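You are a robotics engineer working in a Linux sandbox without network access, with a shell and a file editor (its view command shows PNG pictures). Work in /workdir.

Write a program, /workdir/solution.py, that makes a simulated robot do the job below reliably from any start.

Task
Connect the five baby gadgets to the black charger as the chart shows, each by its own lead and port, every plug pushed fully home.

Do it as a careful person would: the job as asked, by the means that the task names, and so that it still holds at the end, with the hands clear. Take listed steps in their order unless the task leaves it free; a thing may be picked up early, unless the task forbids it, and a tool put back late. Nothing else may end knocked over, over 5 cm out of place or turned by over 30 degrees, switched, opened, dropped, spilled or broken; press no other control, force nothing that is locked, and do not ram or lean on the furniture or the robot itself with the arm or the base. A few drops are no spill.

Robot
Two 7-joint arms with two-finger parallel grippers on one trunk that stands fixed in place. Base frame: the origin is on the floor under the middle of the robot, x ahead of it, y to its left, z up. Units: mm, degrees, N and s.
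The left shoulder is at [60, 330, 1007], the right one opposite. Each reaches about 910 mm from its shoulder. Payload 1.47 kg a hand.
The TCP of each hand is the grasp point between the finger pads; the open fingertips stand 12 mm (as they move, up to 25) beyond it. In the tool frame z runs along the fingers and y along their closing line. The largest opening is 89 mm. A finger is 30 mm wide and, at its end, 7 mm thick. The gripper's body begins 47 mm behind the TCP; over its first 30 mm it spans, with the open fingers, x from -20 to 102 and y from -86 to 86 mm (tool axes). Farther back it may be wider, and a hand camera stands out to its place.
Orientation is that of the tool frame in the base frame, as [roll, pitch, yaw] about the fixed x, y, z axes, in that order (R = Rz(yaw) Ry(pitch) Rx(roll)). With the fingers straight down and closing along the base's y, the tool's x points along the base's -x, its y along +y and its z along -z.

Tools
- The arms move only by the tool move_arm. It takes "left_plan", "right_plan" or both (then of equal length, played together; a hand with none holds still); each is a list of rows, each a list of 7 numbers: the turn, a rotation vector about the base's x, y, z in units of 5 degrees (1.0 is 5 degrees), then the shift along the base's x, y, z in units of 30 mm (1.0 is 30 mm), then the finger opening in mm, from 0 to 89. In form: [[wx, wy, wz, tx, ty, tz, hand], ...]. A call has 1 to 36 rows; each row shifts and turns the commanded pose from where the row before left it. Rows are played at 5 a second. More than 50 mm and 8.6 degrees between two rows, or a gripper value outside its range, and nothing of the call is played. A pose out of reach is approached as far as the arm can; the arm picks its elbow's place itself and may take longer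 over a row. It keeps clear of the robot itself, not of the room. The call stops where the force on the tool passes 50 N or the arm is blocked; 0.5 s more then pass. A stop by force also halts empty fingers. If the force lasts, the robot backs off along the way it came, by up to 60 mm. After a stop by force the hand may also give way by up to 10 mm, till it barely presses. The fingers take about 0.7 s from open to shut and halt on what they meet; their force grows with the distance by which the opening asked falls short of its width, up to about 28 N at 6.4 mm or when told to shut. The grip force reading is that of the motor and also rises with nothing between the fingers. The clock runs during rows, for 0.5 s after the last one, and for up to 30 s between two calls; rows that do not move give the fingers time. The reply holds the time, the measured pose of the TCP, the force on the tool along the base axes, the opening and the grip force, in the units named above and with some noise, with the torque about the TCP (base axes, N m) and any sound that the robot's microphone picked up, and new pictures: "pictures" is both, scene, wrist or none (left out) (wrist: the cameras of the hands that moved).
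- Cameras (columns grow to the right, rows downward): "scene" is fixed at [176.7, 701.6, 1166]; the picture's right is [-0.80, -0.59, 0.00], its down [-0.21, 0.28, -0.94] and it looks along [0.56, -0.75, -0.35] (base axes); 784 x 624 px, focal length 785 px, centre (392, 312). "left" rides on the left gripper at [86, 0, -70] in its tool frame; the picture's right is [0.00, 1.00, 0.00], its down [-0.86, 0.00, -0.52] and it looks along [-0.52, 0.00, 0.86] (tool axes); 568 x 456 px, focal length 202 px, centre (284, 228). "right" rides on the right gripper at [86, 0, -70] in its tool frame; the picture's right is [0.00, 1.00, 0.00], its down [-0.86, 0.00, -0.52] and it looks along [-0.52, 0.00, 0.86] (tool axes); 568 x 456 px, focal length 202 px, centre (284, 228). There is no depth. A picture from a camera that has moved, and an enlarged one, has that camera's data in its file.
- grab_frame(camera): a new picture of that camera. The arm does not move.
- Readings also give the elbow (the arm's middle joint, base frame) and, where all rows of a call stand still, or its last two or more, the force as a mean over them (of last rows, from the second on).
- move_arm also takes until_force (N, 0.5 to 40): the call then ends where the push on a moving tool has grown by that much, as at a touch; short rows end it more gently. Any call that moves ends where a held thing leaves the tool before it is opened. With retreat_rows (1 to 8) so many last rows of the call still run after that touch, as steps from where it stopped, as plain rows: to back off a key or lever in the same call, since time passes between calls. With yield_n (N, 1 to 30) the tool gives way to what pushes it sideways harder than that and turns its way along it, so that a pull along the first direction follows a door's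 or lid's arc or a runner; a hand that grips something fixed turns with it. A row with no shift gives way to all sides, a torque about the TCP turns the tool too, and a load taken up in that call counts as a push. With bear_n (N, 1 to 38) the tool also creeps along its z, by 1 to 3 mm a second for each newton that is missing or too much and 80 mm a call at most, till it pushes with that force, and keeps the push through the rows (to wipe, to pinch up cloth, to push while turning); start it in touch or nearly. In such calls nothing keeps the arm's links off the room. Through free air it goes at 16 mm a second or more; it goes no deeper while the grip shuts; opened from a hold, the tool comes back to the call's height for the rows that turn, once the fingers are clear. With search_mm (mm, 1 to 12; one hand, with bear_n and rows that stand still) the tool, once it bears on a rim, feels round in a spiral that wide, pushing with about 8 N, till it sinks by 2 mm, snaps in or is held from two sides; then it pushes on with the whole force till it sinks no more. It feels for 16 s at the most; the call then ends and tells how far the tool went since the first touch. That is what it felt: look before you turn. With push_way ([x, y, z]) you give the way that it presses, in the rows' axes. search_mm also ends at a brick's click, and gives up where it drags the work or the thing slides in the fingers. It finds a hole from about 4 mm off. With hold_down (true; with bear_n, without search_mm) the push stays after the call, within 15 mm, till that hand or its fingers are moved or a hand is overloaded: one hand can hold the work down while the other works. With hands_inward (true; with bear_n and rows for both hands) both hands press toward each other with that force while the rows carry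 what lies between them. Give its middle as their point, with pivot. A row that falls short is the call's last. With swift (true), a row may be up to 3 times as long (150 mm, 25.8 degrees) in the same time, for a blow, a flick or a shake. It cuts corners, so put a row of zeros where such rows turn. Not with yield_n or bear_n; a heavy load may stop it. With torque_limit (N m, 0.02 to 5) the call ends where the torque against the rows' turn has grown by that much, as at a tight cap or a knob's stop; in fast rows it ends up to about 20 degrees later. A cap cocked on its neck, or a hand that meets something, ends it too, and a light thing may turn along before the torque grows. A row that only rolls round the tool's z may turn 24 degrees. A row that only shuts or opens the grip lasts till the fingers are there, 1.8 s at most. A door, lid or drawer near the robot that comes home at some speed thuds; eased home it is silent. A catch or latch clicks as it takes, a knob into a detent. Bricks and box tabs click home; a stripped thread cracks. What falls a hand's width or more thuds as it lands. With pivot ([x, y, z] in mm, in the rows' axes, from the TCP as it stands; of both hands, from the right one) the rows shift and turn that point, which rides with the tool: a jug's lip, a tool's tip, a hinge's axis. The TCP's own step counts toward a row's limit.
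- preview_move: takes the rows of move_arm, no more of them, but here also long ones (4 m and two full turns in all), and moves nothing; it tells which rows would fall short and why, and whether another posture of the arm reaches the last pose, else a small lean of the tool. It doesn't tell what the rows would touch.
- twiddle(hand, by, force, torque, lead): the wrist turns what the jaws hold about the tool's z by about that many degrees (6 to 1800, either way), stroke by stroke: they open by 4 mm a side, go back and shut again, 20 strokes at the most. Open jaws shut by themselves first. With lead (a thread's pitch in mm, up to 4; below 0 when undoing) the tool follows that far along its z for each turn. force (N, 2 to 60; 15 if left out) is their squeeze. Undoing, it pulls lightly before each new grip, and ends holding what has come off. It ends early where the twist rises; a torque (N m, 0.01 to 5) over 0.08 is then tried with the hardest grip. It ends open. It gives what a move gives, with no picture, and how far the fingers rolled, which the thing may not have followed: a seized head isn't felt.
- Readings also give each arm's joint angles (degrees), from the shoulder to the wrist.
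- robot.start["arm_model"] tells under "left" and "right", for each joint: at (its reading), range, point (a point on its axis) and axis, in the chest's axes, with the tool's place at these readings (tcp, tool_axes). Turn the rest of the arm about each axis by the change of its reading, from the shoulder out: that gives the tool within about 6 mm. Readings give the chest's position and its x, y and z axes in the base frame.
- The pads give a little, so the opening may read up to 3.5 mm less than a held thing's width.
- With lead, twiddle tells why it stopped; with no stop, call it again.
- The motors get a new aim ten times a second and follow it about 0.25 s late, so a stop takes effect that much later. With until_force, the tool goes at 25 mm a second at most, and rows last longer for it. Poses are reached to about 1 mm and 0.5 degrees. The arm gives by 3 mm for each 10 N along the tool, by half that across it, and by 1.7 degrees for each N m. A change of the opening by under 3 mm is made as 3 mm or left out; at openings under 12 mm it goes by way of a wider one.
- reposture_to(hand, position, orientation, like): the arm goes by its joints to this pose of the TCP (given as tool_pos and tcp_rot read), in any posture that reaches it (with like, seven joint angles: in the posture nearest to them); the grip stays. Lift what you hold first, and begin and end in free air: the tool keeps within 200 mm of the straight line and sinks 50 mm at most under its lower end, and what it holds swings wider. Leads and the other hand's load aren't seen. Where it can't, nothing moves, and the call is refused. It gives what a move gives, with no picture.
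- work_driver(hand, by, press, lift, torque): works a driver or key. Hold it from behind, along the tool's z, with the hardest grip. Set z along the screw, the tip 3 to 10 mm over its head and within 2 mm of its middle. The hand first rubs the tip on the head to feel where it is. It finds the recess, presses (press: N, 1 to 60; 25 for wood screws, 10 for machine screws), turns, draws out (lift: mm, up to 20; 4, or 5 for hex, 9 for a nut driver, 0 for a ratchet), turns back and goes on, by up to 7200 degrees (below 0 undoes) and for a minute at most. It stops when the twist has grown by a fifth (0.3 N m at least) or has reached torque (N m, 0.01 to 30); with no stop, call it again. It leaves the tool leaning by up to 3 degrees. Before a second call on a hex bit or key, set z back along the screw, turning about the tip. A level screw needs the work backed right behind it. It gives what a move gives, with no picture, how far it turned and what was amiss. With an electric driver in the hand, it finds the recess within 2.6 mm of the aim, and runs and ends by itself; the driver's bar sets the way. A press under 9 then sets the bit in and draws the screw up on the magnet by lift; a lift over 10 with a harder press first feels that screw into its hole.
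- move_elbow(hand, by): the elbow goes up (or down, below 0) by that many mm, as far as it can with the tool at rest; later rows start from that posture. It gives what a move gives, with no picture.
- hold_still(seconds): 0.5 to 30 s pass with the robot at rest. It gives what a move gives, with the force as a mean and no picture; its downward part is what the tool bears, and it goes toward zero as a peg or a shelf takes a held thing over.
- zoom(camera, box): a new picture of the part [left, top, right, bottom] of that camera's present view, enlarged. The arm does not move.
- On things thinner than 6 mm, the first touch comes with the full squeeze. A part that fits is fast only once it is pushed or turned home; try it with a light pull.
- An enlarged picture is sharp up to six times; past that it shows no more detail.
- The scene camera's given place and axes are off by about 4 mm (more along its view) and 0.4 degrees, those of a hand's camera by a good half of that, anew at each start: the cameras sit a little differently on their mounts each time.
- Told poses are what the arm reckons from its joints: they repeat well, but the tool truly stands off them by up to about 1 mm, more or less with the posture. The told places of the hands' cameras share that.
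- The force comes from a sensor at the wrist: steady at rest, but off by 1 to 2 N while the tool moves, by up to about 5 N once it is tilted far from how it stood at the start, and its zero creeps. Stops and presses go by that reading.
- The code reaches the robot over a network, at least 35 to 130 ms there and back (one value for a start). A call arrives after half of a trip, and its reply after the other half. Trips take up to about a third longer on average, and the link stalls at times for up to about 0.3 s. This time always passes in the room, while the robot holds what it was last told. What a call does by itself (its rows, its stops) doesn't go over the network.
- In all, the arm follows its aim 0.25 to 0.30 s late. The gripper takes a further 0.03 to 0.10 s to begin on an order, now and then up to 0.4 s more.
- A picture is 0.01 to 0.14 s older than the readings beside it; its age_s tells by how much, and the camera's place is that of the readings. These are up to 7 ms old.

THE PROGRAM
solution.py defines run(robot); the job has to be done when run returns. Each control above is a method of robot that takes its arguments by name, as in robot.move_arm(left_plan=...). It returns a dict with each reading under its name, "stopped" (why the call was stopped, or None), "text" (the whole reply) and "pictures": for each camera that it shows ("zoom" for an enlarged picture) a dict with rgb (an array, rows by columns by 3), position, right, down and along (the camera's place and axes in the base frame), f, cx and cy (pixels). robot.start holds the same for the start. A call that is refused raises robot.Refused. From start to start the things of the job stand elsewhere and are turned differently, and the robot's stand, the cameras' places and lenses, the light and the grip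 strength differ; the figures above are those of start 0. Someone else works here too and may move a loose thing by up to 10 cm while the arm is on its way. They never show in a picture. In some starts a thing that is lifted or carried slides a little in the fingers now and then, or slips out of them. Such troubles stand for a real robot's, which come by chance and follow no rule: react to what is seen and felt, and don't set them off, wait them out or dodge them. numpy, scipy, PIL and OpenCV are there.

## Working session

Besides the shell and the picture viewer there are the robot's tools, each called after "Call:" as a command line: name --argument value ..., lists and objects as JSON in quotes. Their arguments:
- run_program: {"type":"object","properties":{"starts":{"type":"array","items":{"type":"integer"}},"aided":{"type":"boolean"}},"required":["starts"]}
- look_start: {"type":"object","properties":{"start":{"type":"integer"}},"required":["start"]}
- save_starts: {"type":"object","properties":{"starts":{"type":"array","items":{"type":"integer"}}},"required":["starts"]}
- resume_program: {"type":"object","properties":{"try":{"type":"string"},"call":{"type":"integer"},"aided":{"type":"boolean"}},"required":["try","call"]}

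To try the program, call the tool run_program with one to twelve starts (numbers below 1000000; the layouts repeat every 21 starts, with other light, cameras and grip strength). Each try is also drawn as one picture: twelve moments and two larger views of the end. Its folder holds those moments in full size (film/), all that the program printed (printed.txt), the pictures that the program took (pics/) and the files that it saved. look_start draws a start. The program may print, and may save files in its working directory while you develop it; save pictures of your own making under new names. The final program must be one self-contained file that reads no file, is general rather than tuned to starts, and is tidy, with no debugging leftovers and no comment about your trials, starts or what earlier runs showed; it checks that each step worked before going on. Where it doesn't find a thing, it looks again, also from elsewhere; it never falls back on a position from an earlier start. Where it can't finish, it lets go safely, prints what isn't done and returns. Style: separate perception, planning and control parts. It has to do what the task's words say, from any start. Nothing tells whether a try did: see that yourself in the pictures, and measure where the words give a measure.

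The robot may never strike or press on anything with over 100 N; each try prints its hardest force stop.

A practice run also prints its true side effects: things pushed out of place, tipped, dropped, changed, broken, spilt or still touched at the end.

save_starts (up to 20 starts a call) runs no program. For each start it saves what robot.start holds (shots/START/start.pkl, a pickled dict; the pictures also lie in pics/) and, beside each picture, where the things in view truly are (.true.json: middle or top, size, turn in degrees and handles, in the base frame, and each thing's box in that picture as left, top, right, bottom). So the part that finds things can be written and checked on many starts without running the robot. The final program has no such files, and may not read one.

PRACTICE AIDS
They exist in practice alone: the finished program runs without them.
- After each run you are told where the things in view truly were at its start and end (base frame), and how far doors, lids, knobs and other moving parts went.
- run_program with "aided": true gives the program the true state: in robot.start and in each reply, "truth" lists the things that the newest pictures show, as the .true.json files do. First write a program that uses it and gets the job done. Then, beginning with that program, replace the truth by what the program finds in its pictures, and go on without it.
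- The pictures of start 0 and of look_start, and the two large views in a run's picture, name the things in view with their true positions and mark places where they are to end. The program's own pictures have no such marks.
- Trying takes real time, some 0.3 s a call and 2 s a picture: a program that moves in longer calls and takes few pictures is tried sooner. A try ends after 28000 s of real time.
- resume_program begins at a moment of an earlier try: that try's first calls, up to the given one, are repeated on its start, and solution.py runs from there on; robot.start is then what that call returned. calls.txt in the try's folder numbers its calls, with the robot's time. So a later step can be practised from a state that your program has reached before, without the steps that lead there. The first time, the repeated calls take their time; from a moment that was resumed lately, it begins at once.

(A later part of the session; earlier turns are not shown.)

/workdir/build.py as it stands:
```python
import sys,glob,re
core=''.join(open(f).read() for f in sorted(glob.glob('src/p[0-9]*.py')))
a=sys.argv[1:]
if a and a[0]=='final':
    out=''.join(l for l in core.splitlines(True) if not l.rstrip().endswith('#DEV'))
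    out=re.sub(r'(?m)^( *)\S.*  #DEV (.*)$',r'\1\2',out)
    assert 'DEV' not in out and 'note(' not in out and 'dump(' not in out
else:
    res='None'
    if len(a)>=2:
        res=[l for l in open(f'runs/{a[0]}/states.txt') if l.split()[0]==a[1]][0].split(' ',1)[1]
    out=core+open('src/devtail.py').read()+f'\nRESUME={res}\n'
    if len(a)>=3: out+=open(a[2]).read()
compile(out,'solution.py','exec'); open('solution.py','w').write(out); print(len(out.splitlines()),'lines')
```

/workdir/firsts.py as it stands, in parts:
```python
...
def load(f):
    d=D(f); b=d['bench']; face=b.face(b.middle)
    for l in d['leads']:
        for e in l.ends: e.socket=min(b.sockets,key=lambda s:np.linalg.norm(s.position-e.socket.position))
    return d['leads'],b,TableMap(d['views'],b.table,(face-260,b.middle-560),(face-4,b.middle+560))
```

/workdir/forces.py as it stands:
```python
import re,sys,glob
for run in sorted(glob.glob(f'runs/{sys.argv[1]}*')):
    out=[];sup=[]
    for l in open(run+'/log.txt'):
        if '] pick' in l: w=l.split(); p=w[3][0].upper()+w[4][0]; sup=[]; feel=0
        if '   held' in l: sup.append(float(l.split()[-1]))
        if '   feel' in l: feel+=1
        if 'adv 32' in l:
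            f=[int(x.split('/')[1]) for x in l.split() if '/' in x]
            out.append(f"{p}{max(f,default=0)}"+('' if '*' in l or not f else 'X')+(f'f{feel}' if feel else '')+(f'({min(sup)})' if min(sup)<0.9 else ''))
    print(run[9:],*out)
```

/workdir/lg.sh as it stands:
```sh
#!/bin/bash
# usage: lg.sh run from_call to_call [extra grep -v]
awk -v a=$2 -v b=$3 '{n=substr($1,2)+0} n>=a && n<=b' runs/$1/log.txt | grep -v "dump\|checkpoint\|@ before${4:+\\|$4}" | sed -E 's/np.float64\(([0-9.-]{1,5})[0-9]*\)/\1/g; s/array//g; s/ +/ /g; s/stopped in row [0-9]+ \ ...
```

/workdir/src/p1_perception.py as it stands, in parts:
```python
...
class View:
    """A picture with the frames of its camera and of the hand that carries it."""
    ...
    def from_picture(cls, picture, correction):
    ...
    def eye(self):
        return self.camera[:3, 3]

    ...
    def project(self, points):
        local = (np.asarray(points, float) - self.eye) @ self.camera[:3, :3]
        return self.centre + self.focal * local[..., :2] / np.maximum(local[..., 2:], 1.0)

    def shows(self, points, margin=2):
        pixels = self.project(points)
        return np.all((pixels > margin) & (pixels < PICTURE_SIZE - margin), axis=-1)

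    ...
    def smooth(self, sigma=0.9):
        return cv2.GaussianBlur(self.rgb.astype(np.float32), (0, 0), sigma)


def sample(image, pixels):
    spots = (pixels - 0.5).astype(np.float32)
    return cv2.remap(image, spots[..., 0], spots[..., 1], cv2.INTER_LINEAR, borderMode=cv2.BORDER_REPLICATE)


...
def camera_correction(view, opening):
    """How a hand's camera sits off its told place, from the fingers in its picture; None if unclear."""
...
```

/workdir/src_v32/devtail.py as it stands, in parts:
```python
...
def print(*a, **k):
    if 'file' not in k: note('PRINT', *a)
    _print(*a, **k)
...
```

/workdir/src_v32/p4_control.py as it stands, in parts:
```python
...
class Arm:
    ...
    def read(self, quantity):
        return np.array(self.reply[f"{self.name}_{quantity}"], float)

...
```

Call:
save_starts --starts '[300,301,302,303,304,305,306,307,308,309,310,311,312,313,314,315,316,317,318,319]'

```text
shots/300: start.pkl, pics/000_scene.true.json, pics/000_right.true.json, pics/000_left.true.json
shots/301: start.pkl, pics/000_scene.true.json, pics/000_right.true.json, pics/000_left.true.json
shots/302: start.pkl, pics/000_scene.true.json, pics/000_right.true.json, pics/000_left.true.json
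shots/303: start.pkl, pics/000_scene.true.json, pics/000_right.true.json, pics/000_left.true.json
shots/304: start.pkl, pics/000_scene.true.json, pics/000_right.true.json, pics/000_left.true.json
shots/305: start.pkl, pics/000_scene.true.json, pics/000_right.true.json, pics/000_left.true.json
shots/306: start.pkl, pics/000_scene.true.json, pics/000_right.true.json, pics/000_left.true.json
shots/307: start.pkl, pics/000_scene.true.json, pics/000_right.true.json, pics/000_left.true.json
shots/308: start.pkl, pics/000_scene.true.json, pics/000_right.true.json, pics/000_left.true.json
shots/309: start.pkl, pics/000_scene.true.json, pics/000_right.true.json, pics/000_left.true.json
shots/310: start.pkl, pics/000_scene.true.json, pics/000_right.true.json, pics/000_left.true.json
shots/311: start.pkl, pics/000_scene.true.json, pics/000_right.true.json, pics/000_left.true.json
shots/312: start.pkl, pics/000_scene.true.json, pics/000_right.true.json, pics/000_left.true.json
shots/313: start.pkl, pics/000_scene.true.json, pics/000_right.true.json, pics/000_left.true.json
shots/314: start.pkl, pics/000_scene.true.json, pics/000_right.true.json, pics/000_left.true.json
shots/315: start.pkl, pics/000_scene.true.json, pics/000_right.true.json, pics/000_left.true.json
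shots/316: start.pkl, pics/000_scene.true.json, pics/000_right.true.json, pics/000_left.true.json
shots/317: start.pkl, pics/000_scene.true.json, pics/000_right.true.json, pics/000_left.true.json
shots/318: start.pkl, pics/000_scene.true.json, pics/000_right.true.json, pics/000_left.true.json
shots/319: start.pkl, pics/000_scene.true.json, pics/000_right.true.json, pics/000_left.true.json
```

```bash
cd /workdir; cat > tails.py <<'E'
exec(open('dev.py').read())
R=[]
for s in range(200,320):
    st=pickle.load(open(f'shots/{s}/start.pkl','rb'))
    for h in ('left','right'):
        v=View.from_picture(st['pictures'][h],np.eye(4)); rgb=v.rgb.astype(np.float32)
        P=np.array([(x,y,740) for x in range(505,665,4) for y in range(int(v.eye[1])-200,int(v.eye[1])+200,4)],float); P=P[v.shows(P)]
        col=np.median(sample(v.smooth(1),v.project(P)[None])[0],axis=0)
        g=rgb.mean(2); noise=np.median(np.abs(g-cv2.medianBlur(g,3))[v.project(P)[:,1].astype(int),v.project(P)[:,0].astype(int)]+0)*1.0+np.mean(np.abs(g-cv2.blur(g,(3,3)))[v.project(P)[:,1].astype(int),v.project(P)[:,0].astype(int)].clip(0,6))
        lg=np.log(g+30); sharp=np.percentile(np.abs(np.diff(lg,axis=1)),99.9)/np.percentile(np.abs(lg[:,4:]-lg[:,:-4]),99.7)
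        box=cv2.resize(v.rgb,None,fx=2.25,fy=2.25,interpolation=cv2.INTER_CUBIC)
        c=camera_correction(v,88.8); c=np.full(3,np.nan) if c is None else c[:3,3]
        R.append((s,h=='left',col.mean(),np.log(col[0]/col[2]),np.log(col[1]**2/col[0]/col[2]),noise,sharp,*c,v.focal))
R=np.array(R); np.save('tails.npy',R)
names='bright r/b green noise sharp cx cy cz f'.split()
for i,n in enumerate(names):
    x=R[:,i+2]; ok=np.flatnonzero(np.isfinite(x)); o=ok[np.argsort(x[ok])]
    print(n,f'{np.nanmean(x):.2f}±{np.nanstd(x):.2f}','low',*[f"{R[k,0]:.0f}{'RL'[int(R[k,1])]}:{x[k]:.2f}" for k in o[:4]],'high',*[f"{R[k,0]:.0f}{'RL'[int(R[k,1])]}:{x[k]:.2f}" for k in o[::-1][:4]])
print('nan',np.isnan(R[:,7]).sum())
E
time python tails.py
```

```text
bright 144.56±19.25 low 218R:91.90 268R:103.00 301R:103.82 311L:105.31 high 228L:219.02 241L:195.88 291L:195.49 216R:192.21
r/b 0.43±0.08 low 217R:0.20 295L:0.21 204L:0.23 241R:0.23 high 262L:0.64 299L:0.62 260R:0.61 268L:0.61
green 0.17±0.05 low 290R:0.01 306R:0.03 295R:0.04 263R:0.05 high 245L:0.29 257L:0.28 203L:0.27 271L:0.26
noise 3.13±0.82 low 202L:1.18 285L:1.64 287R:1.71 236L:1.77 high 265R:6.47 222R:5.31 271R:5.25 232R:5.03
sharp 0.62±0.16 low 250R:0.40 234L:0.42 233L:0.42 203L:0.43 high 309R:1.09 218R:1.06 232R:1.06 253R:1.05
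cx 0.31±1.85 low 319L:-4.30 279R:-4.11 278R:-3.75 249R:-3.60 high 204R:5.39 291R:4.82 281L:4.81 270L:4.15
cy 0.03±1.42 low 262L:-4.05 277L:-3.08 234L:-2.95 276L:-2.77 high 233R:3.64 224L:3.27 200L:3.04 304R:2.93
cz -0.74±2.36 low 204R:-7.50 281L:-6.69 211L:-6.36 205R:-6.16 high 225L:6.94 238L:5.73 296R:4.75 216L:4.47
f 202.20±0.00 low 200L:202.20 200R:202.20 201L:202.20 201R:202.20 high 319R:202.20 319L:202.20 318R:202.20 318L:202.20
nan 6
real	1m59.899s
user	1m56.539s
sys	0m0.737s
```

```bash
cd /workdir; ./lg.sh 021_start77 463 520 "fits\|survey\|order\|options" | cut -c1-200; echo; ./lg.sh 021_start64 325 350 "fits\|survey\|order\|options"| cut -c1-200; echo; ./lg.sh 021_start68 216 234 "survey\|order\|options"| cut -c1-200;  python forces.py 021 | cut -c1-120
```

```text
[463 598s] pick large purple plug left 0.0 
[470 609s] touch True -0.86 -0.84 [-0.4 -0.2 1. ] ([512.1, 97.5, 767.6, 89.3, 7. , 0. ]), opening=30.0, cost=0.0, over_cord=np.False_)
[473 611s] held 18.0 was [6.6 0. -22.3 -0. -8. 0. ] is [6.5 0. -22.4 -0. -8. 0. ] 0.97
[479 623s] held 18.0 was [6.5 0. -22.4 -0. -8. 0. ] is [6.7 0. -22.4 -0. -8.3 0.1] 0.93
[479 623s] socket 1 [-0. 0. -1.5] 0.99
[481 625s] aim 55.41 [0.5 -0.6 -0.8 0.3 -0.1 0.1]
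[485 628s] adv 1.5 52.3/-0/-0,-0 55.0/-0/-0,-0 56.9/1/-0,-0 57.3/4/1,-0
[487 630s] adv 12 57.5/8/2,2 57.9/13/4,4
[487 630s] feel 0 0.7
[493 635s] adv 1.5 52.9/-0/-0,-0 55.1/-0/0,-0 57.2/0/1,-0 57.3/4/2,-0
[495 637s] adv 12 57.4/7/2,0 57.7/13/4,4
[495 637s] feel 0 -0.7
[501 642s] adv 1.5 52.6/0/-0,-0 55.2/-0/0,-0 56.8/0/-0,-1 57.3/6/2,2
[503 644s] adv 12 57.6/10/3,3 58.0/14/4,4
[503 644s] feel 0.8 0.3
[509 650s] adv 1.5 52.4/-0/-0,-0 54.9/-0/-0,-0 56.6/1/0,-1 57.7/4/0,-0
[511 651s] adv 12 57.8/8/2,2 59.5/11/3,2
[515 655s] adv 32.0 59.6/15/4,4 61.2/14/2,2 62.2/18/3,3 65.4/14/1,0*
[518 657s] push True 66.1/18/1,1* 66.2/21/3,3* e66.1/2/-0,-1 18.0

[325 466s] pick small red plug right 0.0 
[333 485s] touch True 3.19 0.08 [-0.3 -0.3 1.2] ([592. , -171. , 767.8, -91. , 12. , 0. ]), opening=26.0, cost=5.612, over_cord=np.True_)
[336 487s] held 14.1 was [4.5 0. -29.5 0. -12. 0. ] is [4.5 0. -29.4 0. -11.6 -0.1] 0.97
[337 489s] lay down [632.9 -83.5 746.5 0. 0. 0. ]

[216 361s] pick large yellow plug left 360.0 
[219 370s] fits 0.86 l0 [618.3, 52.8, 746.1, 304.3, -0.7, 2.1] 0.47 l1 [616.5, 56.8, 750.0, 310.5, 2.7, 19.2]
[221 372s] fits 0.83 l0 [618.4, 53.2, 746.4, 303.6, -2.0, -0.5] 0.41 l1 [617.8, 54.6, 746.1, 319.3, -9.2, 8.3]
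[224 376s] touch True 7.22 0.36 [0. -0.4 0.6] ([613.7, 60.2, 766.6, 303.6, 7. , -0. ]), opening=26.0, cost=0.8, over_cord=np.False_)
[224 376s] PRINT yellow lead: the fingers came down on something
[228 389s] short left [618.4 333.9 970.2 360. -5. 0. ] [3.1 1.4 2.1 -0.1 -0. -0.1] None [0.2 0. 0.1] [33.7 28.1 -44.6 86. 19. 79. 167.2]
[234 395s] pick Drag yellow left [578.7 111.9] [0 40] [579.2 117. 764.9 292.3 0. 0. ]
start63 Sy12 Ly10 Sb14 Lb17 Lr24 Sr15 Lg24 Sg13 Sp9 Lp15
start64 Ly13 Sy17 Sb10 Lb14 Lr17 Sr11 Sp9 Lp15 Lg24 Sg19
start66 Sr19 Lr23 Sg20 Lg13 Ly20 Sy13 Sp19 Lp18 Lb17 Sb10
start68 Sy12 Ly21 Sb8 Lb19 Lg21 Sg12 Sp9 Lp12 Sr14 Lr13
start71 Lr14 Sr12 Sg11 Lg18 Ly14 Sy16 Lb15 Sb12 Sp14 Lp21
start73 Lr13 Sr14 Sg17 Lg14 Lp12 Sp10 Ly12 Sy13 Lb16 Sb18
start76
start77 Ly17 Sy12 Sb18 Lb22 Lr26 Sr15 Lg15 Sg9 Sp14 Lp18f3
start79 Ly18 Sy14 Sb22 Lb20 Lr15 Sr11 Lp11 Sp15 Sg12 Lg15
start81 Lr12 Sr8 Sg8(0.88) Lg13 Ly12 Sy14 Lb20 Sb18 Sp9 Lp18
start82 Sb13 Lb19 Ly12 Sy14 Lr14 Sr13 Lg17 Sg22 Sp12 Lp18
start83 Ly12 Sy13 Lr15 Sr13 Sg17 Lg14 Lb19 Sb11 Sp22 Lp21
```

```bash
cd /workdir; python build.py; rm -rf src_v33; cp -r src src_v33
```

```text
2232 lines
```

Call:
run_program --starts '[218,228,217,262,290,245,265,250,204,225,268,76]'

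```text
start 218: the program ran to its end; ended at 795 s after 577 calls; force stops 0; side effects: none; picture: runs/028_start218/film.png
truly, at the start (base frame, mm): yellow lead middle [629.0, 159.0, 743.0]; large yellow plug middle [624.0, 11.0, 746.0], turned 178.0 degrees; small yellow plug middle [633.0, 305.0, 746.0], turned -2.0 degrees; blue lead middle [583.0, 26.0, 743.0]; large blue plug middle [600.0, -185.0, 746.0], turned -170.0 degrees; small blue plug middle [582.0, 239.0, 746.0], turned 2.0 degrees; green lead middle [599.0, -75.0, 743.0]; large green plug middle [619.0, 136.0, 746.0], turned -5.0 degrees; small green plug middle [581.0, -286.0, 746.0], turned 179.0 degrees; red lead middle [617.0, -212.0, 743.0]; large red plug middle [624.0, -64.0, 746.0], turned -3.0 degrees; small red plug middle [609.0, -359.0, 746.0], turned 177.0 degrees; purple lead middle [524.0, -110.0, 743.0]; large purple plug middle [523.0, 112.0, 746.0], turned 0.0 degrees; small purple plug middle [525.0, -331.0, 746.0], turned -180.0 degrees; milk warmer middle [705.0, -140.0, 806.0], turned -90.0 degrees
truly, at the end (base frame, mm): yellow lead middle [596.0, 157.0, 768.0]; large yellow plug middle [674.0, 102.0, 777.0], turned -90.0 degrees; small yellow plug middle [673.0, 206.0, 777.0], turned -90.0 degrees; blue lead middle [582.0, 190.0, 757.0]; large blue plug middle [674.0, 65.0, 777.0], turned -90.0 degrees; small blue plug middle [675.0, 314.0, 777.0], turned -90.0 degrees; green lead middle [587.0, -107.0, 757.0]; large green plug middle [674.0, 26.0, 777.0], turned -90.0 degrees; small green plug middle [673.0, -242.0, 777.0], turned -90.0 degrees; red lead middle [600.0, -79.0, 764.0]; large red plug middle [674.0, -12.0, 777.0], turned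 -90.0 degrees; small red plug middle [675.0, -141.0, 778.0], turned -90.0 degrees; purple lead middle [589.0, -202.0, 762.0]; large purple plug middle [674.0, -50.0, 778.0], turned -90.0 degrees; small purple plug middle [673.0, -357.0, 777.0], turned -91.0 degrees; stroller fan middle [727.0, -242.0, 820.0], turned -90.0 degrees
red lead: there is no place to take hold
All ten plugs are home.

start 228: the program ran to its end; ended at 766 s after 586 calls; force stops 0; side effects: none; picture: runs/028_start228/film.png
truly, at the start (base frame, mm): yellow lead middle [648.0, 229.0, 743.0]; large yellow plug middle [646.0, 81.0, 746.0], turned 179.0 degrees; small yellow plug middle [650.0, 375.0, 746.0], turned -1.0 degrees; blue lead middle [607.0, 45.0, 744.0]; large blue plug middle [574.0, -164.0, 746.0], turned 171.0 degrees; small blue plug middle [606.0, 255.0, 746.0], turned 11.0 degrees; green lead middle [596.0, -48.0, 743.0]; large green plug middle [576.0, 162.0, 746.0], turned -2.0 degrees; small green plug middle [598.0, -257.0, 746.0], turned 172.0 degrees; red lead middle [601.0, -213.0, 743.0]; large red plug middle [636.0, -70.0, 746.0], turned -13.0 degrees; small red plug middle [566.0, -357.0, 746.0], turned 166.0 degrees; purple lead middle [515.0, -133.0, 743.0]; large purple plug middle [512.0, 89.0, 746.0], turned 1.0 degrees; small purple plug middle [518.0, -355.0, 746.0], turned -179.0 degrees; night light middle [713.0, 314.0, 809.0], turned -89.0 degrees
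truly, at the end (base frame, mm): yellow lead middle [596.0, 158.0, 767.0]; large yellow plug middle [674.0, 107.0, 777.0], turned -89.0 degrees; small yellow plug middle [673.0, 201.0, 777.0], turned -90.0 degrees; blue lead middle [581.0, 192.0, 758.0]; large blue plug middle [674.0, 70.0, 777.0], turned -90.0 degrees; small blue plug middle [675.0, 314.0, 778.0], turned -90.0 degrees; green lead middle [587.0, -103.0, 757.0]; large green plug middle [674.0, 31.0, 777.0], turned -89.0 degrees; small green plug middle [673.0, -238.0, 777.0], turned -90.0 degrees; red lead middle [599.0, -69.0, 765.0]; large red plug middle [674.0, -6.0, 777.0], turned -90.0 degrees; small red plug middle [675.0, -128.0, 777.0], turned -90.0 degrees; purple lead middle [595.0, -206.0, 765.0]; large purple plug middle [674.0, -45.0, 778.0], turned -90.0 degrees; small purple plug middle [673.0, -368.0, 777.0], turned -90.0 degrees; stroller fan middle [727.0, -238.0, 820.0], turned -90.0 degrees
yellow lead: the fingers are not closed on it alone
yellow lead: the fingers are not closed on it alone
yellow lead: neither arm reaches it
yellow lead: the fingers are not closed on it alone
yellow lead: neither arm reaches it
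yellow lead: neither arm reaches it
All ten plugs are home.

start 217: the program ran to its end; ended at 853 s after 688 calls; force stops 0; side effects: none; picture: runs/028_start217/film.png
truly, at the start (base frame, mm): yellow lead middle [665.0, 198.0, 743.0]; large yellow plug middle [679.0, 51.0, 746.0], turned -175.0 degrees; small yellow plug middle [652.0, 343.0, 746.0], turned 5.0 degrees; blue lead middle [643.0, 63.0, 743.0]; large blue plug middle [660.0, -149.0, 746.0], turned -175.0 degrees; small blue plug middle [627.0, 275.0, 746.0], turned 5.0 degrees; green lead middle [589.0, -50.0, 743.0]; large green plug middle [564.0, 161.0, 746.0], turned 7.0 degrees; small green plug middle [613.0, -260.0, 746.0], turned -173.0 degrees; red lead middle [684.0, -192.0, 743.0]; large red plug middle [687.0, -44.0, 746.0], turned -1.0 degrees; small red plug middle [681.0, -340.0, 746.0], turned 179.0 degrees; purple lead middle [593.0, -193.0, 743.0]; large purple plug middle [560.0, 27.0, 746.0], turned 9.0 degrees; small purple plug middle [626.0, -412.0, 746.0], turned -171.0 degrees
truly, at the end (base frame, mm): yellow lead middle [645.0, 150.0, 768.0]; large yellow plug middle [724.0, 101.0, 777.0], turned -90.0 degrees; small yellow plug middle [723.0, 194.0, 777.0], turned -90.0 degrees; blue lead middle [634.0, 193.0, 757.0]; large blue plug middle [724.0, 63.0, 777.0], turned -90.0 degrees; small blue plug middle [725.0, 322.0, 777.0], turned -90.0 degrees; green lead middle [637.0, -111.0, 757.0]; large green plug middle [724.0, 25.0, 777.0], turned -90.0 degrees; small green plug middle [723.0, -243.0, 777.0], turned -90.0 degrees; red lead middle [655.0, -87.0, 769.0]; large red plug middle [724.0, -13.0, 777.0], turned -90.0 degrees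; small red plug middle [725.0, -142.0, 777.0], turned -90.0 degrees; purple lead middle [638.0, -210.0, 759.0]; large purple plug middle [724.0, -51.0, 778.0], turned -90.0 degrees; small purple plug middle [723.0, -356.0, 777.0], turned -90.0 degrees; sound machine middle [777.0, 194.0, 781.0], turned -90.0 degrees
purple lead: another lead lies on it
purple lead: another lead lies on it
All ten plugs are home.

start 262: the program ran to its end; ended at 965 s after 702 calls; force stops 0; side effects: none; picture: runs/028_start262/film.png
truly, at the start (base frame, mm): yellow lead middle [619.0, 180.0, 743.0]; large yellow plug middle [638.0, 34.0, 746.0], turned -173.0 degrees; small yellow plug middle [600.0, 325.0, 746.0], turned 8.0 degrees; blue lead middle [604.0, 35.0, 743.0]; large blue plug middle [594.0, -177.0, 746.0], turned 176.0 degrees; small blue plug middle [620.0, 247.0, 746.0], turned -6.0 degrees; green lead middle [559.0, -25.0, 743.0]; large green plug middle [571.0, 187.0, 746.0], turned -3.0 degrees; small green plug middle [546.0, -236.0, 746.0], turned 178.0 degrees; red lead middle [629.0, -212.0, 743.0]; large red plug middle [640.0, -65.0, 746.0], turned -4.0 degrees; small red plug middle [618.0, -360.0, 746.0], turned 176.0 degrees; purple lead middle [564.0, -193.0, 743.0]; large purple plug middle [583.0, 29.0, 746.0], turned -6.0 degrees; small purple plug middle [539.0, -413.0, 746.0], turned 174.0 degrees; sound machine middle [702.0, 205.0, 781.0], turned -100.0 degrees
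truly, at the end (base frame, mm): yellow lead middle [596.0, 157.0, 767.0]; large yellow plug middle [674.0, 106.0, 777.0], turned -89.0 degrees; small yellow plug middle [673.0, 205.0, 777.0], turned -90.0 degrees; blue lead middle [582.0, 195.0, 758.0]; large blue plug middle [674.0, 69.0, 777.0], turned -90.0 degrees; small blue plug middle [675.0, 320.0, 778.0], turned -90.0 degrees; green lead middle [587.0, -106.0, 760.0]; large green plug middle [674.0, 30.0, 777.0], turned -89.0 degrees; small green plug middle [673.0, -241.0, 777.0], turned -90.0 degrees; red lead middle [601.0, -79.0, 765.0]; large red plug middle [674.0, -8.0, 777.0], turned -90.0 degrees; small red plug middle [675.0, -134.0, 777.0], turned -90.0 degrees; purple lead middle [589.0, -197.0, 761.0]; large purple plug middle [674.0, -45.0, 777.0], turned 91.0 degrees; small purple plug middle [673.0, -349.0, 777.0], turned 89.0 degrees; stroller fan middle [727.0, -241.0, 820.0], turned -90.0 degrees
purple lead: it slipped out of the fingers
All ten plugs are home.

start 290: the program ran to its end; ended at 840 s after 621 calls; force stops 0; side effects: none; picture: runs/028_start290/film.png
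truly, at the start (base frame, mm): yellow lead middle [613.0, 259.0, 743.0]; large yellow plug middle [628.0, 113.0, 746.0], turned -174.0 degrees; small yellow plug middle [599.0, 405.0, 746.0], turned 6.0 degrees; blue lead middle [577.0, 102.0, 743.0]; large blue plug middle [585.0, -110.0, 746.0], turned -178.0 degrees; small blue plug middle [570.0, 315.0, 746.0], turned 2.0 degrees; green lead middle [559.0, 2.0, 743.0]; large green plug middle [546.0, 213.0, 746.0], turned 2.0 degrees; small green plug middle [590.0, -207.0, 746.0], turned -167.0 degrees; red lead middle [622.0, -179.0, 743.0]; large red plug middle [628.0, -32.0, 746.0], turned -2.0 degrees; small red plug middle [616.0, -327.0, 746.0], turned 178.0 degrees; purple lead middle [551.0, -118.0, 743.0]; large purple plug middle [526.0, 103.0, 746.0], turned 7.0 degrees; small purple plug middle [579.0, -337.0, 746.0], turned -174.0 degrees; stroller fan middle [716.0, -198.0, 820.0], turned -98.0 degrees
truly, at the end (base frame, mm): yellow lead middle [596.0, 216.0, 766.0]; large yellow plug middle [674.0, 163.0, 777.0], turned -90.0 degrees; small yellow plug middle [673.0, 257.0, 777.0], turned -91.0 degrees; blue lead middle [582.0, 250.0, 757.0]; large blue plug middle [674.0, 125.0, 777.0], turned -90.0 degrees; small blue plug middle [675.0, 375.0, 778.0], turned -90.0 degrees; green lead middle [591.0, -55.0, 760.0]; large green plug middle [674.0, 87.0, 778.0], turned -89.0 degrees; small green plug middle [673.0, -197.0, 777.0], turned -90.0 degrees; red lead middle [601.0, -18.0, 763.0]; large red plug middle [674.0, 50.0, 777.0], turned -91.0 degrees; small red plug middle [675.0, -83.0, 777.0], turned -90.0 degrees; purple lead middle [595.0, -147.0, 760.0]; large purple plug middle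 [674.0, 11.0, 777.0], turned -90.0 degrees; small purple plug middle [673.0, -309.0, 777.0], turned -91.0 degrees; stroller fan middle [727.0, -198.0, 820.0], turned -90.0 degrees
yellow lead: the fingers are not closed on it alone
purple lead: it is no longer where it was
purple lead: its plug is not to be seen
All ten plugs are home.

start 245: the program ran to its end; ended at 652 s after 502 calls; force stops 0; side effects: none; picture: runs/028_start245/film.png
truly, at the start (base frame, mm): yellow lead middle [617.0, 323.0, 743.0]; large yellow plug middle [630.0, 176.0, 746.0], turned -175.0 degrees; small yellow plug middle [603.0, 469.0, 746.0], turned 5.0 degrees; blue lead middle [571.0, 141.0, 743.0]; large blue plug middle [589.0, -71.0, 748.0], turned -176.0 degrees; small blue plug middle [556.0, 353.0, 746.0], turned 4.0 degrees; green lead middle [562.0, 55.0, 743.0]; large green plug middle [533.0, 266.0, 746.0], turned 8.0 degrees; small green plug middle [589.0, -154.0, 746.0], turned -172.0 degrees; red lead middle [639.0, -132.0, 743.0]; large red plug middle [625.0, 14.0, 746.0], turned 6.0 degrees; small red plug middle [654.0, -279.0, 746.0], turned -174.0 degrees; purple lead middle [512.0, -49.0, 743.0]; large purple plug middle [517.0, 174.0, 746.0], turned -1.0 degrees; small purple plug middle [508.0, -270.0, 746.0], turned 179.0 degrees; sound machine middle [715.0, 298.0, 781.0], turned -90.0 degrees
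truly, at the end (base frame, mm): yellow lead middle [595.0, 257.0, 767.0]; large yellow plug middle [674.0, 208.0, 777.0], turned -89.0 degrees; small yellow plug middle [673.0, 298.0, 777.0], turned -90.0 degrees; blue lead middle [579.0, 288.0, 757.0]; large blue plug middle [674.0, 171.0, 777.0], turned -90.0 degrees; small blue plug middle [675.0, 405.0, 777.0], turned -90.0 degrees; green lead middle [589.0, -5.0, 757.0]; large green plug middle [674.0, 132.0, 777.0], turned -90.0 degrees; small green plug middle [673.0, -142.0, 777.0], turned -90.0 degrees; red lead middle [599.0, 29.0, 764.0]; large red plug middle [674.0, 94.0, 777.0], turned -90.0 degrees; small red plug middle [675.0, -31.0, 777.0], turned -90.0 degrees; purple lead middle [590.0, -98.0, 762.0]; large purple plug middle [674.0, 56.0, 778.0], turned -90.0 degrees; small purple plug middle [673.0, -255.0, 777.0], turned -90.0 degrees; stroller fan middle [727.0, -142.0, 820.0], turned -90.0 degrees
All ten plugs are home.

start 265: the program ran to its end; ended at 735 s after 566 calls; force stops 0; side effects: none; picture: runs/028_start265/film.png
truly, at the start (base frame, mm): yellow lead middle [578.0, 171.0, 743.0]; large yellow plug middle [605.0, 26.0, 749.0], turned -168.0 degrees; small yellow plug middle [556.0, 315.0, 746.0], turned 5.0 degrees; blue lead middle [605.0, 16.0, 743.0]; large blue plug middle [600.0, -196.0, 746.0], turned 179.0 degrees; small blue plug middle [611.0, 229.0, 746.0], turned -1.0 degrees; green lead middle [576.0, -73.0, 744.0]; large green plug middle [619.0, 134.0, 747.0], turned -19.0 degrees; small green plug middle [557.0, -283.0, 746.0], turned 176.0 degrees; red lead middle [619.0, -225.0, 743.0]; large red plug middle [637.0,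 -78.0, 746.0], turned -7.0 degrees; small red plug middle [602.0, -372.0, 746.0], turned 173.0 degrees; purple lead middle [515.0, -133.0, 743.0]; large purple plug middle [516.0, 89.0, 746.0], turned 0.0 degrees; small purple plug middle [514.0, -355.0, 746.0], turned 180.0 degrees; sound machine middle [726.0, 202.0, 781.0], turned -90.0 degrees
truly, at the end (base frame, mm): yellow lead middle [595.0, 161.0, 767.0]; large yellow plug middle [674.0, 112.0, 777.0], turned -90.0 degrees; small yellow plug middle [673.0, 202.0, 777.0], turned -90.0 degrees; blue lead middle [582.0, 200.0, 757.0]; large blue plug middle [674.0, 75.0, 777.0], turned -90.0 degrees; small blue plug middle [675.0, 324.0, 777.0], turned -90.0 degrees; green lead middle [590.0, -103.0, 757.0]; large green plug middle [674.0, 36.0, 777.0], turned -90.0 degrees; small green plug middle [673.0, -243.0, 778.0], turned -90.0 degrees; red lead middle [600.0, -71.0, 764.0]; large red plug middle [674.0, -2.0, 777.0], turned -89.0 degrees; small red plug middle [675.0, -137.0, 778.0], turned -90.0 degrees; purple lead middle [590.0, -194.0, 762.0]; large purple plug middle [674.0, -40.0, 777.0], turned -90.0 degrees; small purple plug middle [673.0, -351.0, 777.0], turned -90.0 degrees; stroller fan middle [727.0, -243.0, 820.0], turned -90.0 degrees
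All ten plugs are home.

start 250: the program ran to its end; ended at 772 s after 597 calls; force stops 0; side effects: none; picture: runs/028_start250/film.png
truly, at the start (base frame, mm): yellow lead middle [594.0, 155.0, 743.0]; large yellow plug middle [641.0, 15.0, 746.0], turned -162.0 degrees; small yellow plug middle [548.0, 294.0, 746.0], turned 18.0 degrees; blue lead middle [603.0, -10.0, 743.0]; large blue plug middle [601.0, -222.0, 746.0], turned 179.0 degrees; small blue plug middle [606.0, 202.0, 746.0], turned -3.0 degrees; green lead middle [562.0, -3.0, 743.0]; large green plug middle [560.0, 209.0, 746.0], turned 1.0 degrees; small green plug middle [565.0, -215.0, 746.0], turned -179.0 degrees; red lead middle [623.0, -217.0, 743.0]; large red plug middle [649.0, -72.0, 746.0], turned -10.0 degrees; small red plug middle [591.0, -362.0, 746.0], turned 166.0 degrees; purple lead middle [518.0, -137.0, 743.0]; large purple plug middle [528.0, 85.0, 746.0], turned -3.0 degrees; small purple plug middle [507.0, -358.0, 746.0], turned 177.0 degrees; sound machine middle [726.0, 202.0, 781.0], turned -90.0 degrees
truly, at the end (base frame, mm): yellow lead middle [596.0, 158.0, 768.0]; large yellow plug middle [674.0, 108.0, 777.0], turned -90.0 degrees; small yellow plug middle [673.0, 202.0, 777.0], turned -90.0 degrees; blue lead middle [581.0, 193.0, 757.0]; large blue plug middle [674.0, 70.0, 777.0], turned -90.0 degrees; small blue plug middle [675.0, 318.0, 777.0], turned -90.0 degrees; green lead middle [589.0, -105.0, 757.0]; large green plug middle [674.0, 32.0, 777.0], turned -90.0 degrees; small green plug middle [673.0, -242.0, 777.0], turned -90.0 degrees; red lead middle [600.0, -71.0, 764.0]; large red plug middle [674.0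, -6.0, 777.0], turned -90.0 degrees; small red plug middle [675.0, -133.0, 778.0], turned -90.0 degrees; purple lead middle [589.0, -198.0, 762.0]; large purple plug middle [674.0, -44.0, 777.0], turned -90.0 degrees; small purple plug middle [673.0, -353.0, 777.0], turned -91.0 degrees; stroller fan middle [727.0, -242.0, 820.0], turned -90.0 degrees
All ten plugs are home.

start 204: the program ran to its end; ended at 892 s after 679 calls; force stops 0; side effects: none; picture: runs/028_start204/film.png
truly, at the start (base frame, mm): yellow lead middle [627.0, 283.0, 743.0]; large yellow plug middle [632.0, 135.0, 746.0], turned -178.0 degrees; small yellow plug middle [622.0, 429.0, 746.0], turned 2.0 degrees; blue lead middle [599.0, 170.0, 743.0]; large blue plug middle [603.0, -42.0, 746.0], turned 178.0 degrees; small blue plug middle [587.0, 383.0, 746.0], turned 3.0 degrees; green lead middle [537.0, 94.0, 743.0]; large green plug middle [515.0, 305.0, 746.0], turned 6.0 degrees; small green plug middle [559.0, -116.0, 746.0], turned -174.0 degrees; red lead middle [620.0, -82.0, 743.0]; large red plug middle [622.0, 66.0, 746.0], turned 1.0 degrees; small red plug middle [609.0, -229.0, 746.0], turned 176.0 degrees; purple lead middle [532.0, -25.0, 743.0]; large purple plug middle [509.0, 196.0, 746.0], turned 6.0 degrees; small purple plug middle [554.0, -245.0, 746.0], turned -174.0 degrees; sound machine middle [698.0, 305.0, 781.0], turned -90.0 degrees
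truly, at the end (base frame, mm): yellow lead middle [596.0, 257.0, 768.0]; large yellow plug middle [674.0, 203.0, 777.0], turned -90.0 degrees; small yellow plug middle [673.0, 306.0, 777.0], turned -90.0 degrees; blue lead middle [582.0, 289.0, 757.0]; large blue plug middle [674.0, 165.0, 777.0], turned -90.0 degrees; small blue plug middle [675.0, 415.0, 777.0], turned -90.0 degrees; green lead middle [586.0, -7.0, 761.0]; large green plug middle [674.0, 127.0, 778.0], turned -90.0 degrees; small green plug middle [673.0, -142.0, 777.0], turned -90.0 degrees; red lead middle [603.0, 40.0, 762.0]; large red plug middle [674.0, 89.0, 777.0], turned -90.0 degrees; small red plug middle [675.0, -37.0, 777.0], turned -91.0 degrees; purple lead middle [591.0, -97.0, 758.0]; large purple plug middle [674.0, 51.0, 777.0], turned -90.0 degrees; small purple plug middle [673.0, -255.0, 777.0], turned -90.0 degrees; stroller fan middle [727.0, -142.0, 820.0], turned -90.0 degrees
purple lead: its plug is not to be seen
purple lead: its plug is not to be seen
purple lead: its plug is not to be seen
purple lead: there is no place to take hold
purple lead: there is no place to take hold
purple lead: there is no room for the fingers
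All ten plugs are home.

start 225: the program ran to its end; ended at 823 s after 603 calls; force stops 0; side effects: none; picture: runs/028_start225/film.png
truly, at the start (base frame, mm): yellow lead middle [627.0, 283.0, 743.0]; large yellow plug middle [632.0, 135.0, 746.0], turned -178.0 degrees; small yellow plug middle [622.0, 429.0, 746.0], turned 2.0 degrees; blue lead middle [599.0, 170.0, 743.0]; large blue plug middle [603.0, -42.0, 746.0], turned 178.0 degrees; small blue plug middle [587.0, 383.0, 746.0], turned 3.0 degrees; green lead middle [537.0, 94.0, 743.0]; large green plug middle [515.0, 305.0, 746.0], turned 6.0 degrees; small green plug middle [559.0, -116.0, 746.0], turned -174.0 degrees; red lead middle [620.0, -82.0, 743.0]; large red plug middle [622.0, 66.0, 746.0], turned 1.0 degrees; small red plug middle [609.0, -229.0, 746.0], turned 176.0 degrees; purple lead middle [532.0, -25.0, 743.0]; large purple plug middle [509.0, 196.0, 746.0], turned 6.0 degrees; small purple plug middle [554.0, -245.0, 746.0], turned -174.0 degrees; stroller fan middle [702.0, -142.0, 820.0], turned -84.0 degrees
truly, at the end (base frame, mm): yellow lead middle [596.0, 257.0, 768.0]; large yellow plug middle [674.0, 204.0, 777.0], turned -90.0 degrees; small yellow plug middle [673.0, 305.0, 777.0], turned -91.0 degrees; blue lead middle [581.0, 290.0, 757.0]; large blue plug middle [674.0, 166.0, 777.0], turned -91.0 degrees; small blue plug middle [675.0, 414.0, 777.0], turned -90.0 degrees; green lead middle [586.0, -7.0, 760.0]; large green plug middle [674.0, 128.0, 777.0], turned -90.0 degrees; small green plug middle [673.0, -141.0, 777.0], turned -90.0 degrees; red lead middle [600.0, 24.0, 764.0]; large red plug middle [674.0, 90.0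, 777.0], turned -90.0 degrees; small red plug middle [675.0, -38.0, 777.0], turned -90.0 degrees; purple lead middle [589.0, -100.0, 761.0]; large purple plug middle [674.0, 52.0, 777.0], turned -89.0 degrees; small purple plug middle [673.0, -255.0, 777.0], turned -90.0 degrees; stroller fan middle [727.0, -141.0, 820.0], turned -90.0 degrees
All ten plugs are home.

start 268: the program ran to its end; ended at 639 s after 494 calls; force stops 0; side effects: none; picture: runs/028_start268/film.png
truly, at the start (base frame, mm): yellow lead middle [630.0, 201.0, 743.0]; large yellow plug middle [625.0, 53.0, 746.0], turned 178.0 degrees; small yellow plug middle [635.0, 347.0, 746.0], turned -2.0 degrees; blue lead middle [577.0, 80.0, 743.0]; large blue plug middle [576.0, -132.0, 746.0], turned 176.0 degrees; small blue plug middle [564.0, 292.0, 746.0], turned 3.0 degrees; green lead middle [596.0, 9.0, 744.0]; large green plug middle [539.0, 211.0, 746.0], turned 27.0 degrees; small green plug middle [598.0, -199.0, 746.0], turned 172.0 degrees; red lead middle [633.0, -242.0, 743.0]; large red plug middle [628.0, -95.0, 746.0], turned 2.0 degrees; small red plug middle [637.0, -390.0, 746.0], turned -178.0 degrees; purple lead middle [522.0, -187.0, 743.0]; large purple plug middle [519.0, 36.0, 746.0], turned 1.0 degrees; small purple plug middle [525.0, -408.0, 746.0], turned -179.0 degrees; stroller fan middle [689.0, -234.0, 820.0], turned -89.0 degrees
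truly, at the end (base frame, mm): yellow lead middle [596.0, 158.0, 768.0]; large yellow plug middle [674.0, 104.0, 777.0], turned -90.0 degrees; small yellow plug middle [673.0, 204.0, 777.0], turned -90.0 degrees; blue lead middle [582.0, 190.0, 757.0]; large blue plug middle [674.0, 66.0, 777.0], turned -90.0 degrees; small blue plug middle [675.0, 315.0, 777.0], turned -90.0 degrees; green lead middle [585.0, -103.0, 758.0]; large green plug middle [674.0, 28.0, 777.0], turned -90.0 degrees; small green plug middle [673.0, -234.0, 777.0], turned -90.0 degrees; red lead middle [599.0, -73.0, 763.0]; large red plug middle [674.0, -10.0, 777.0], turned -91.0 degrees; small red plug middle [675.0, -133.0, 777.0], turned -90.0 degrees; purple lead middle [591.0, -202.0, 760.0]; large purple plug middle [674.0, -48.0, 777.0], turned -89.0 degrees; small purple plug middle [673.0, -360.0, 777.0], turned -91.0 degrees; stroller fan middle [727.0, -234.0, 820.0], turned -90.0 degrees
All ten plugs are home.

start 76: the program ran to its end; ended at 802 s after 593 calls; force stops 0; side effects: none; picture: runs/028_start76/film.png
truly, at the start (base frame, mm): yellow lead middle [578.0, 171.0, 743.0]; large yellow plug middle [605.0, 26.0, 749.0], turned -168.0 degrees; small yellow plug middle [556.0, 315.0, 746.0], turned 5.0 degrees; blue lead middle [605.0, 16.0, 743.0]; large blue plug middle [600.0, -196.0, 746.0], turned 179.0 degrees; small blue plug middle [611.0, 229.0, 746.0], turned -1.0 degrees; green lead middle [576.0, -73.0, 744.0]; large green plug middle [619.0, 134.0, 747.0], turned -19.0 degrees; small green plug middle [557.0, -283.0, 746.0], turned 176.0 degrees; red lead middle [619.0, -225.0, 743.0]; large red plug middle [637.0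, -78.0, 746.0], turned -7.0 degrees; small red plug middle [602.0, -372.0, 746.0], turned 173.0 degrees; purple lead middle [515.0, -133.0, 743.0]; large purple plug middle [516.0, 89.0, 746.0], turned 0.0 degrees; small purple plug middle [514.0, -355.0, 746.0], turned 180.0 degrees; milk warmer middle [712.0, -138.0, 806.0], turned -86.0 degrees
truly, at the end (base frame, mm): yellow lead middle [595.0, 161.0, 768.0]; large yellow plug middle [674.0, 112.0, 777.0], turned -90.0 degrees; small yellow plug middle [673.0, 202.0, 777.0], turned -90.0 degrees; blue lead middle [582.0, 200.0, 757.0]; large blue plug middle [674.0, 75.0, 777.0], turned -91.0 degrees; small blue plug middle [675.0, 324.0, 777.0], turned -90.0 degrees; green lead middle [590.0, -103.0, 757.0]; large green plug middle [674.0, 36.0, 777.0], turned -90.0 degrees; small green plug middle [673.0, -243.0, 778.0], turned -90.0 degrees; red lead middle [601.0, -71.0, 764.0]; large red plug middle [674.0, -2.0, 777.0], turned -90.0 degrees; small red plug middle [675.0, -137.0, 777.0], turned -90.0 degrees; purple lead middle [590.0, -194.0, 762.0]; large purple plug middle [674.0, -40.0, 778.0], turned -90.0 degrees; small purple plug middle [673.0, -351.0, 777.0], turned -90.0 degrees; stroller fan middle [727.0, -243.0, 820.0], turned -90.0 degrees
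All ten plugs are home.
```

```bash
cd /workdir && ls && wc -l src/*.py && cat build.py
```

```text
an1.py
an2.py
base0.py
base1.py
build.py
cal1.py
dev.py
e.py
ed.py
ev.py
firsts.py
forces.py
grasps.py
inits.py
kin.py
lg.sh
mont.py
pa.py
pics
runs
shots
show.py
solution.py
src
src_v1
src_v2
src_v3
src_v31
src_v32
src_v33
st.py
start0
t.py
t_held.py
t_plan.py
t_plan2.py
tails.npy
tails.py
util.py
v
x1.py
x2.py
x3.py
x4.py
x5.py
    57 src/devtail.py
   109 src/p0_geometry.py
   216 src/p1_perception.py
   333 src/p2_scene.py
   627 src/p3_planning.py
   400 src/p4_control.py
   488 src/p5_job.py
  2230 total
import sys,glob,re
core=''.join(open(f).read() for f in sorted(glob.glob('src/p[0-9]*.py')))
a=sys.argv[1:]
if a and a[0]=='final':
    out=''.join(l for l in core.splitlines(True) if not l.rstrip().endswith('#DEV'))
    out=re.sub(r'(?m)^( *)\S.*  #DEV (.*)$',r'\1\2',out)
    assert 'DEV' not in out and 'note(' not in out and 'dump(' not in out
else:
    res='None'
    if len(a)>=2:
        res=[l for l in open(f'runs/{a[0]}/states.txt') if l.split()[0]==a[1]][0].split(' ',1)[1]
    out=core+open('src/devtail.py').read()+f'\nRESUME={res}\n'
    if len(a)>=3: out+=open(a[2]).read()
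compile(out,'solution.py','exec'); open('solution.py','w').write(out); print(len(out.splitlines()),'lines')
```

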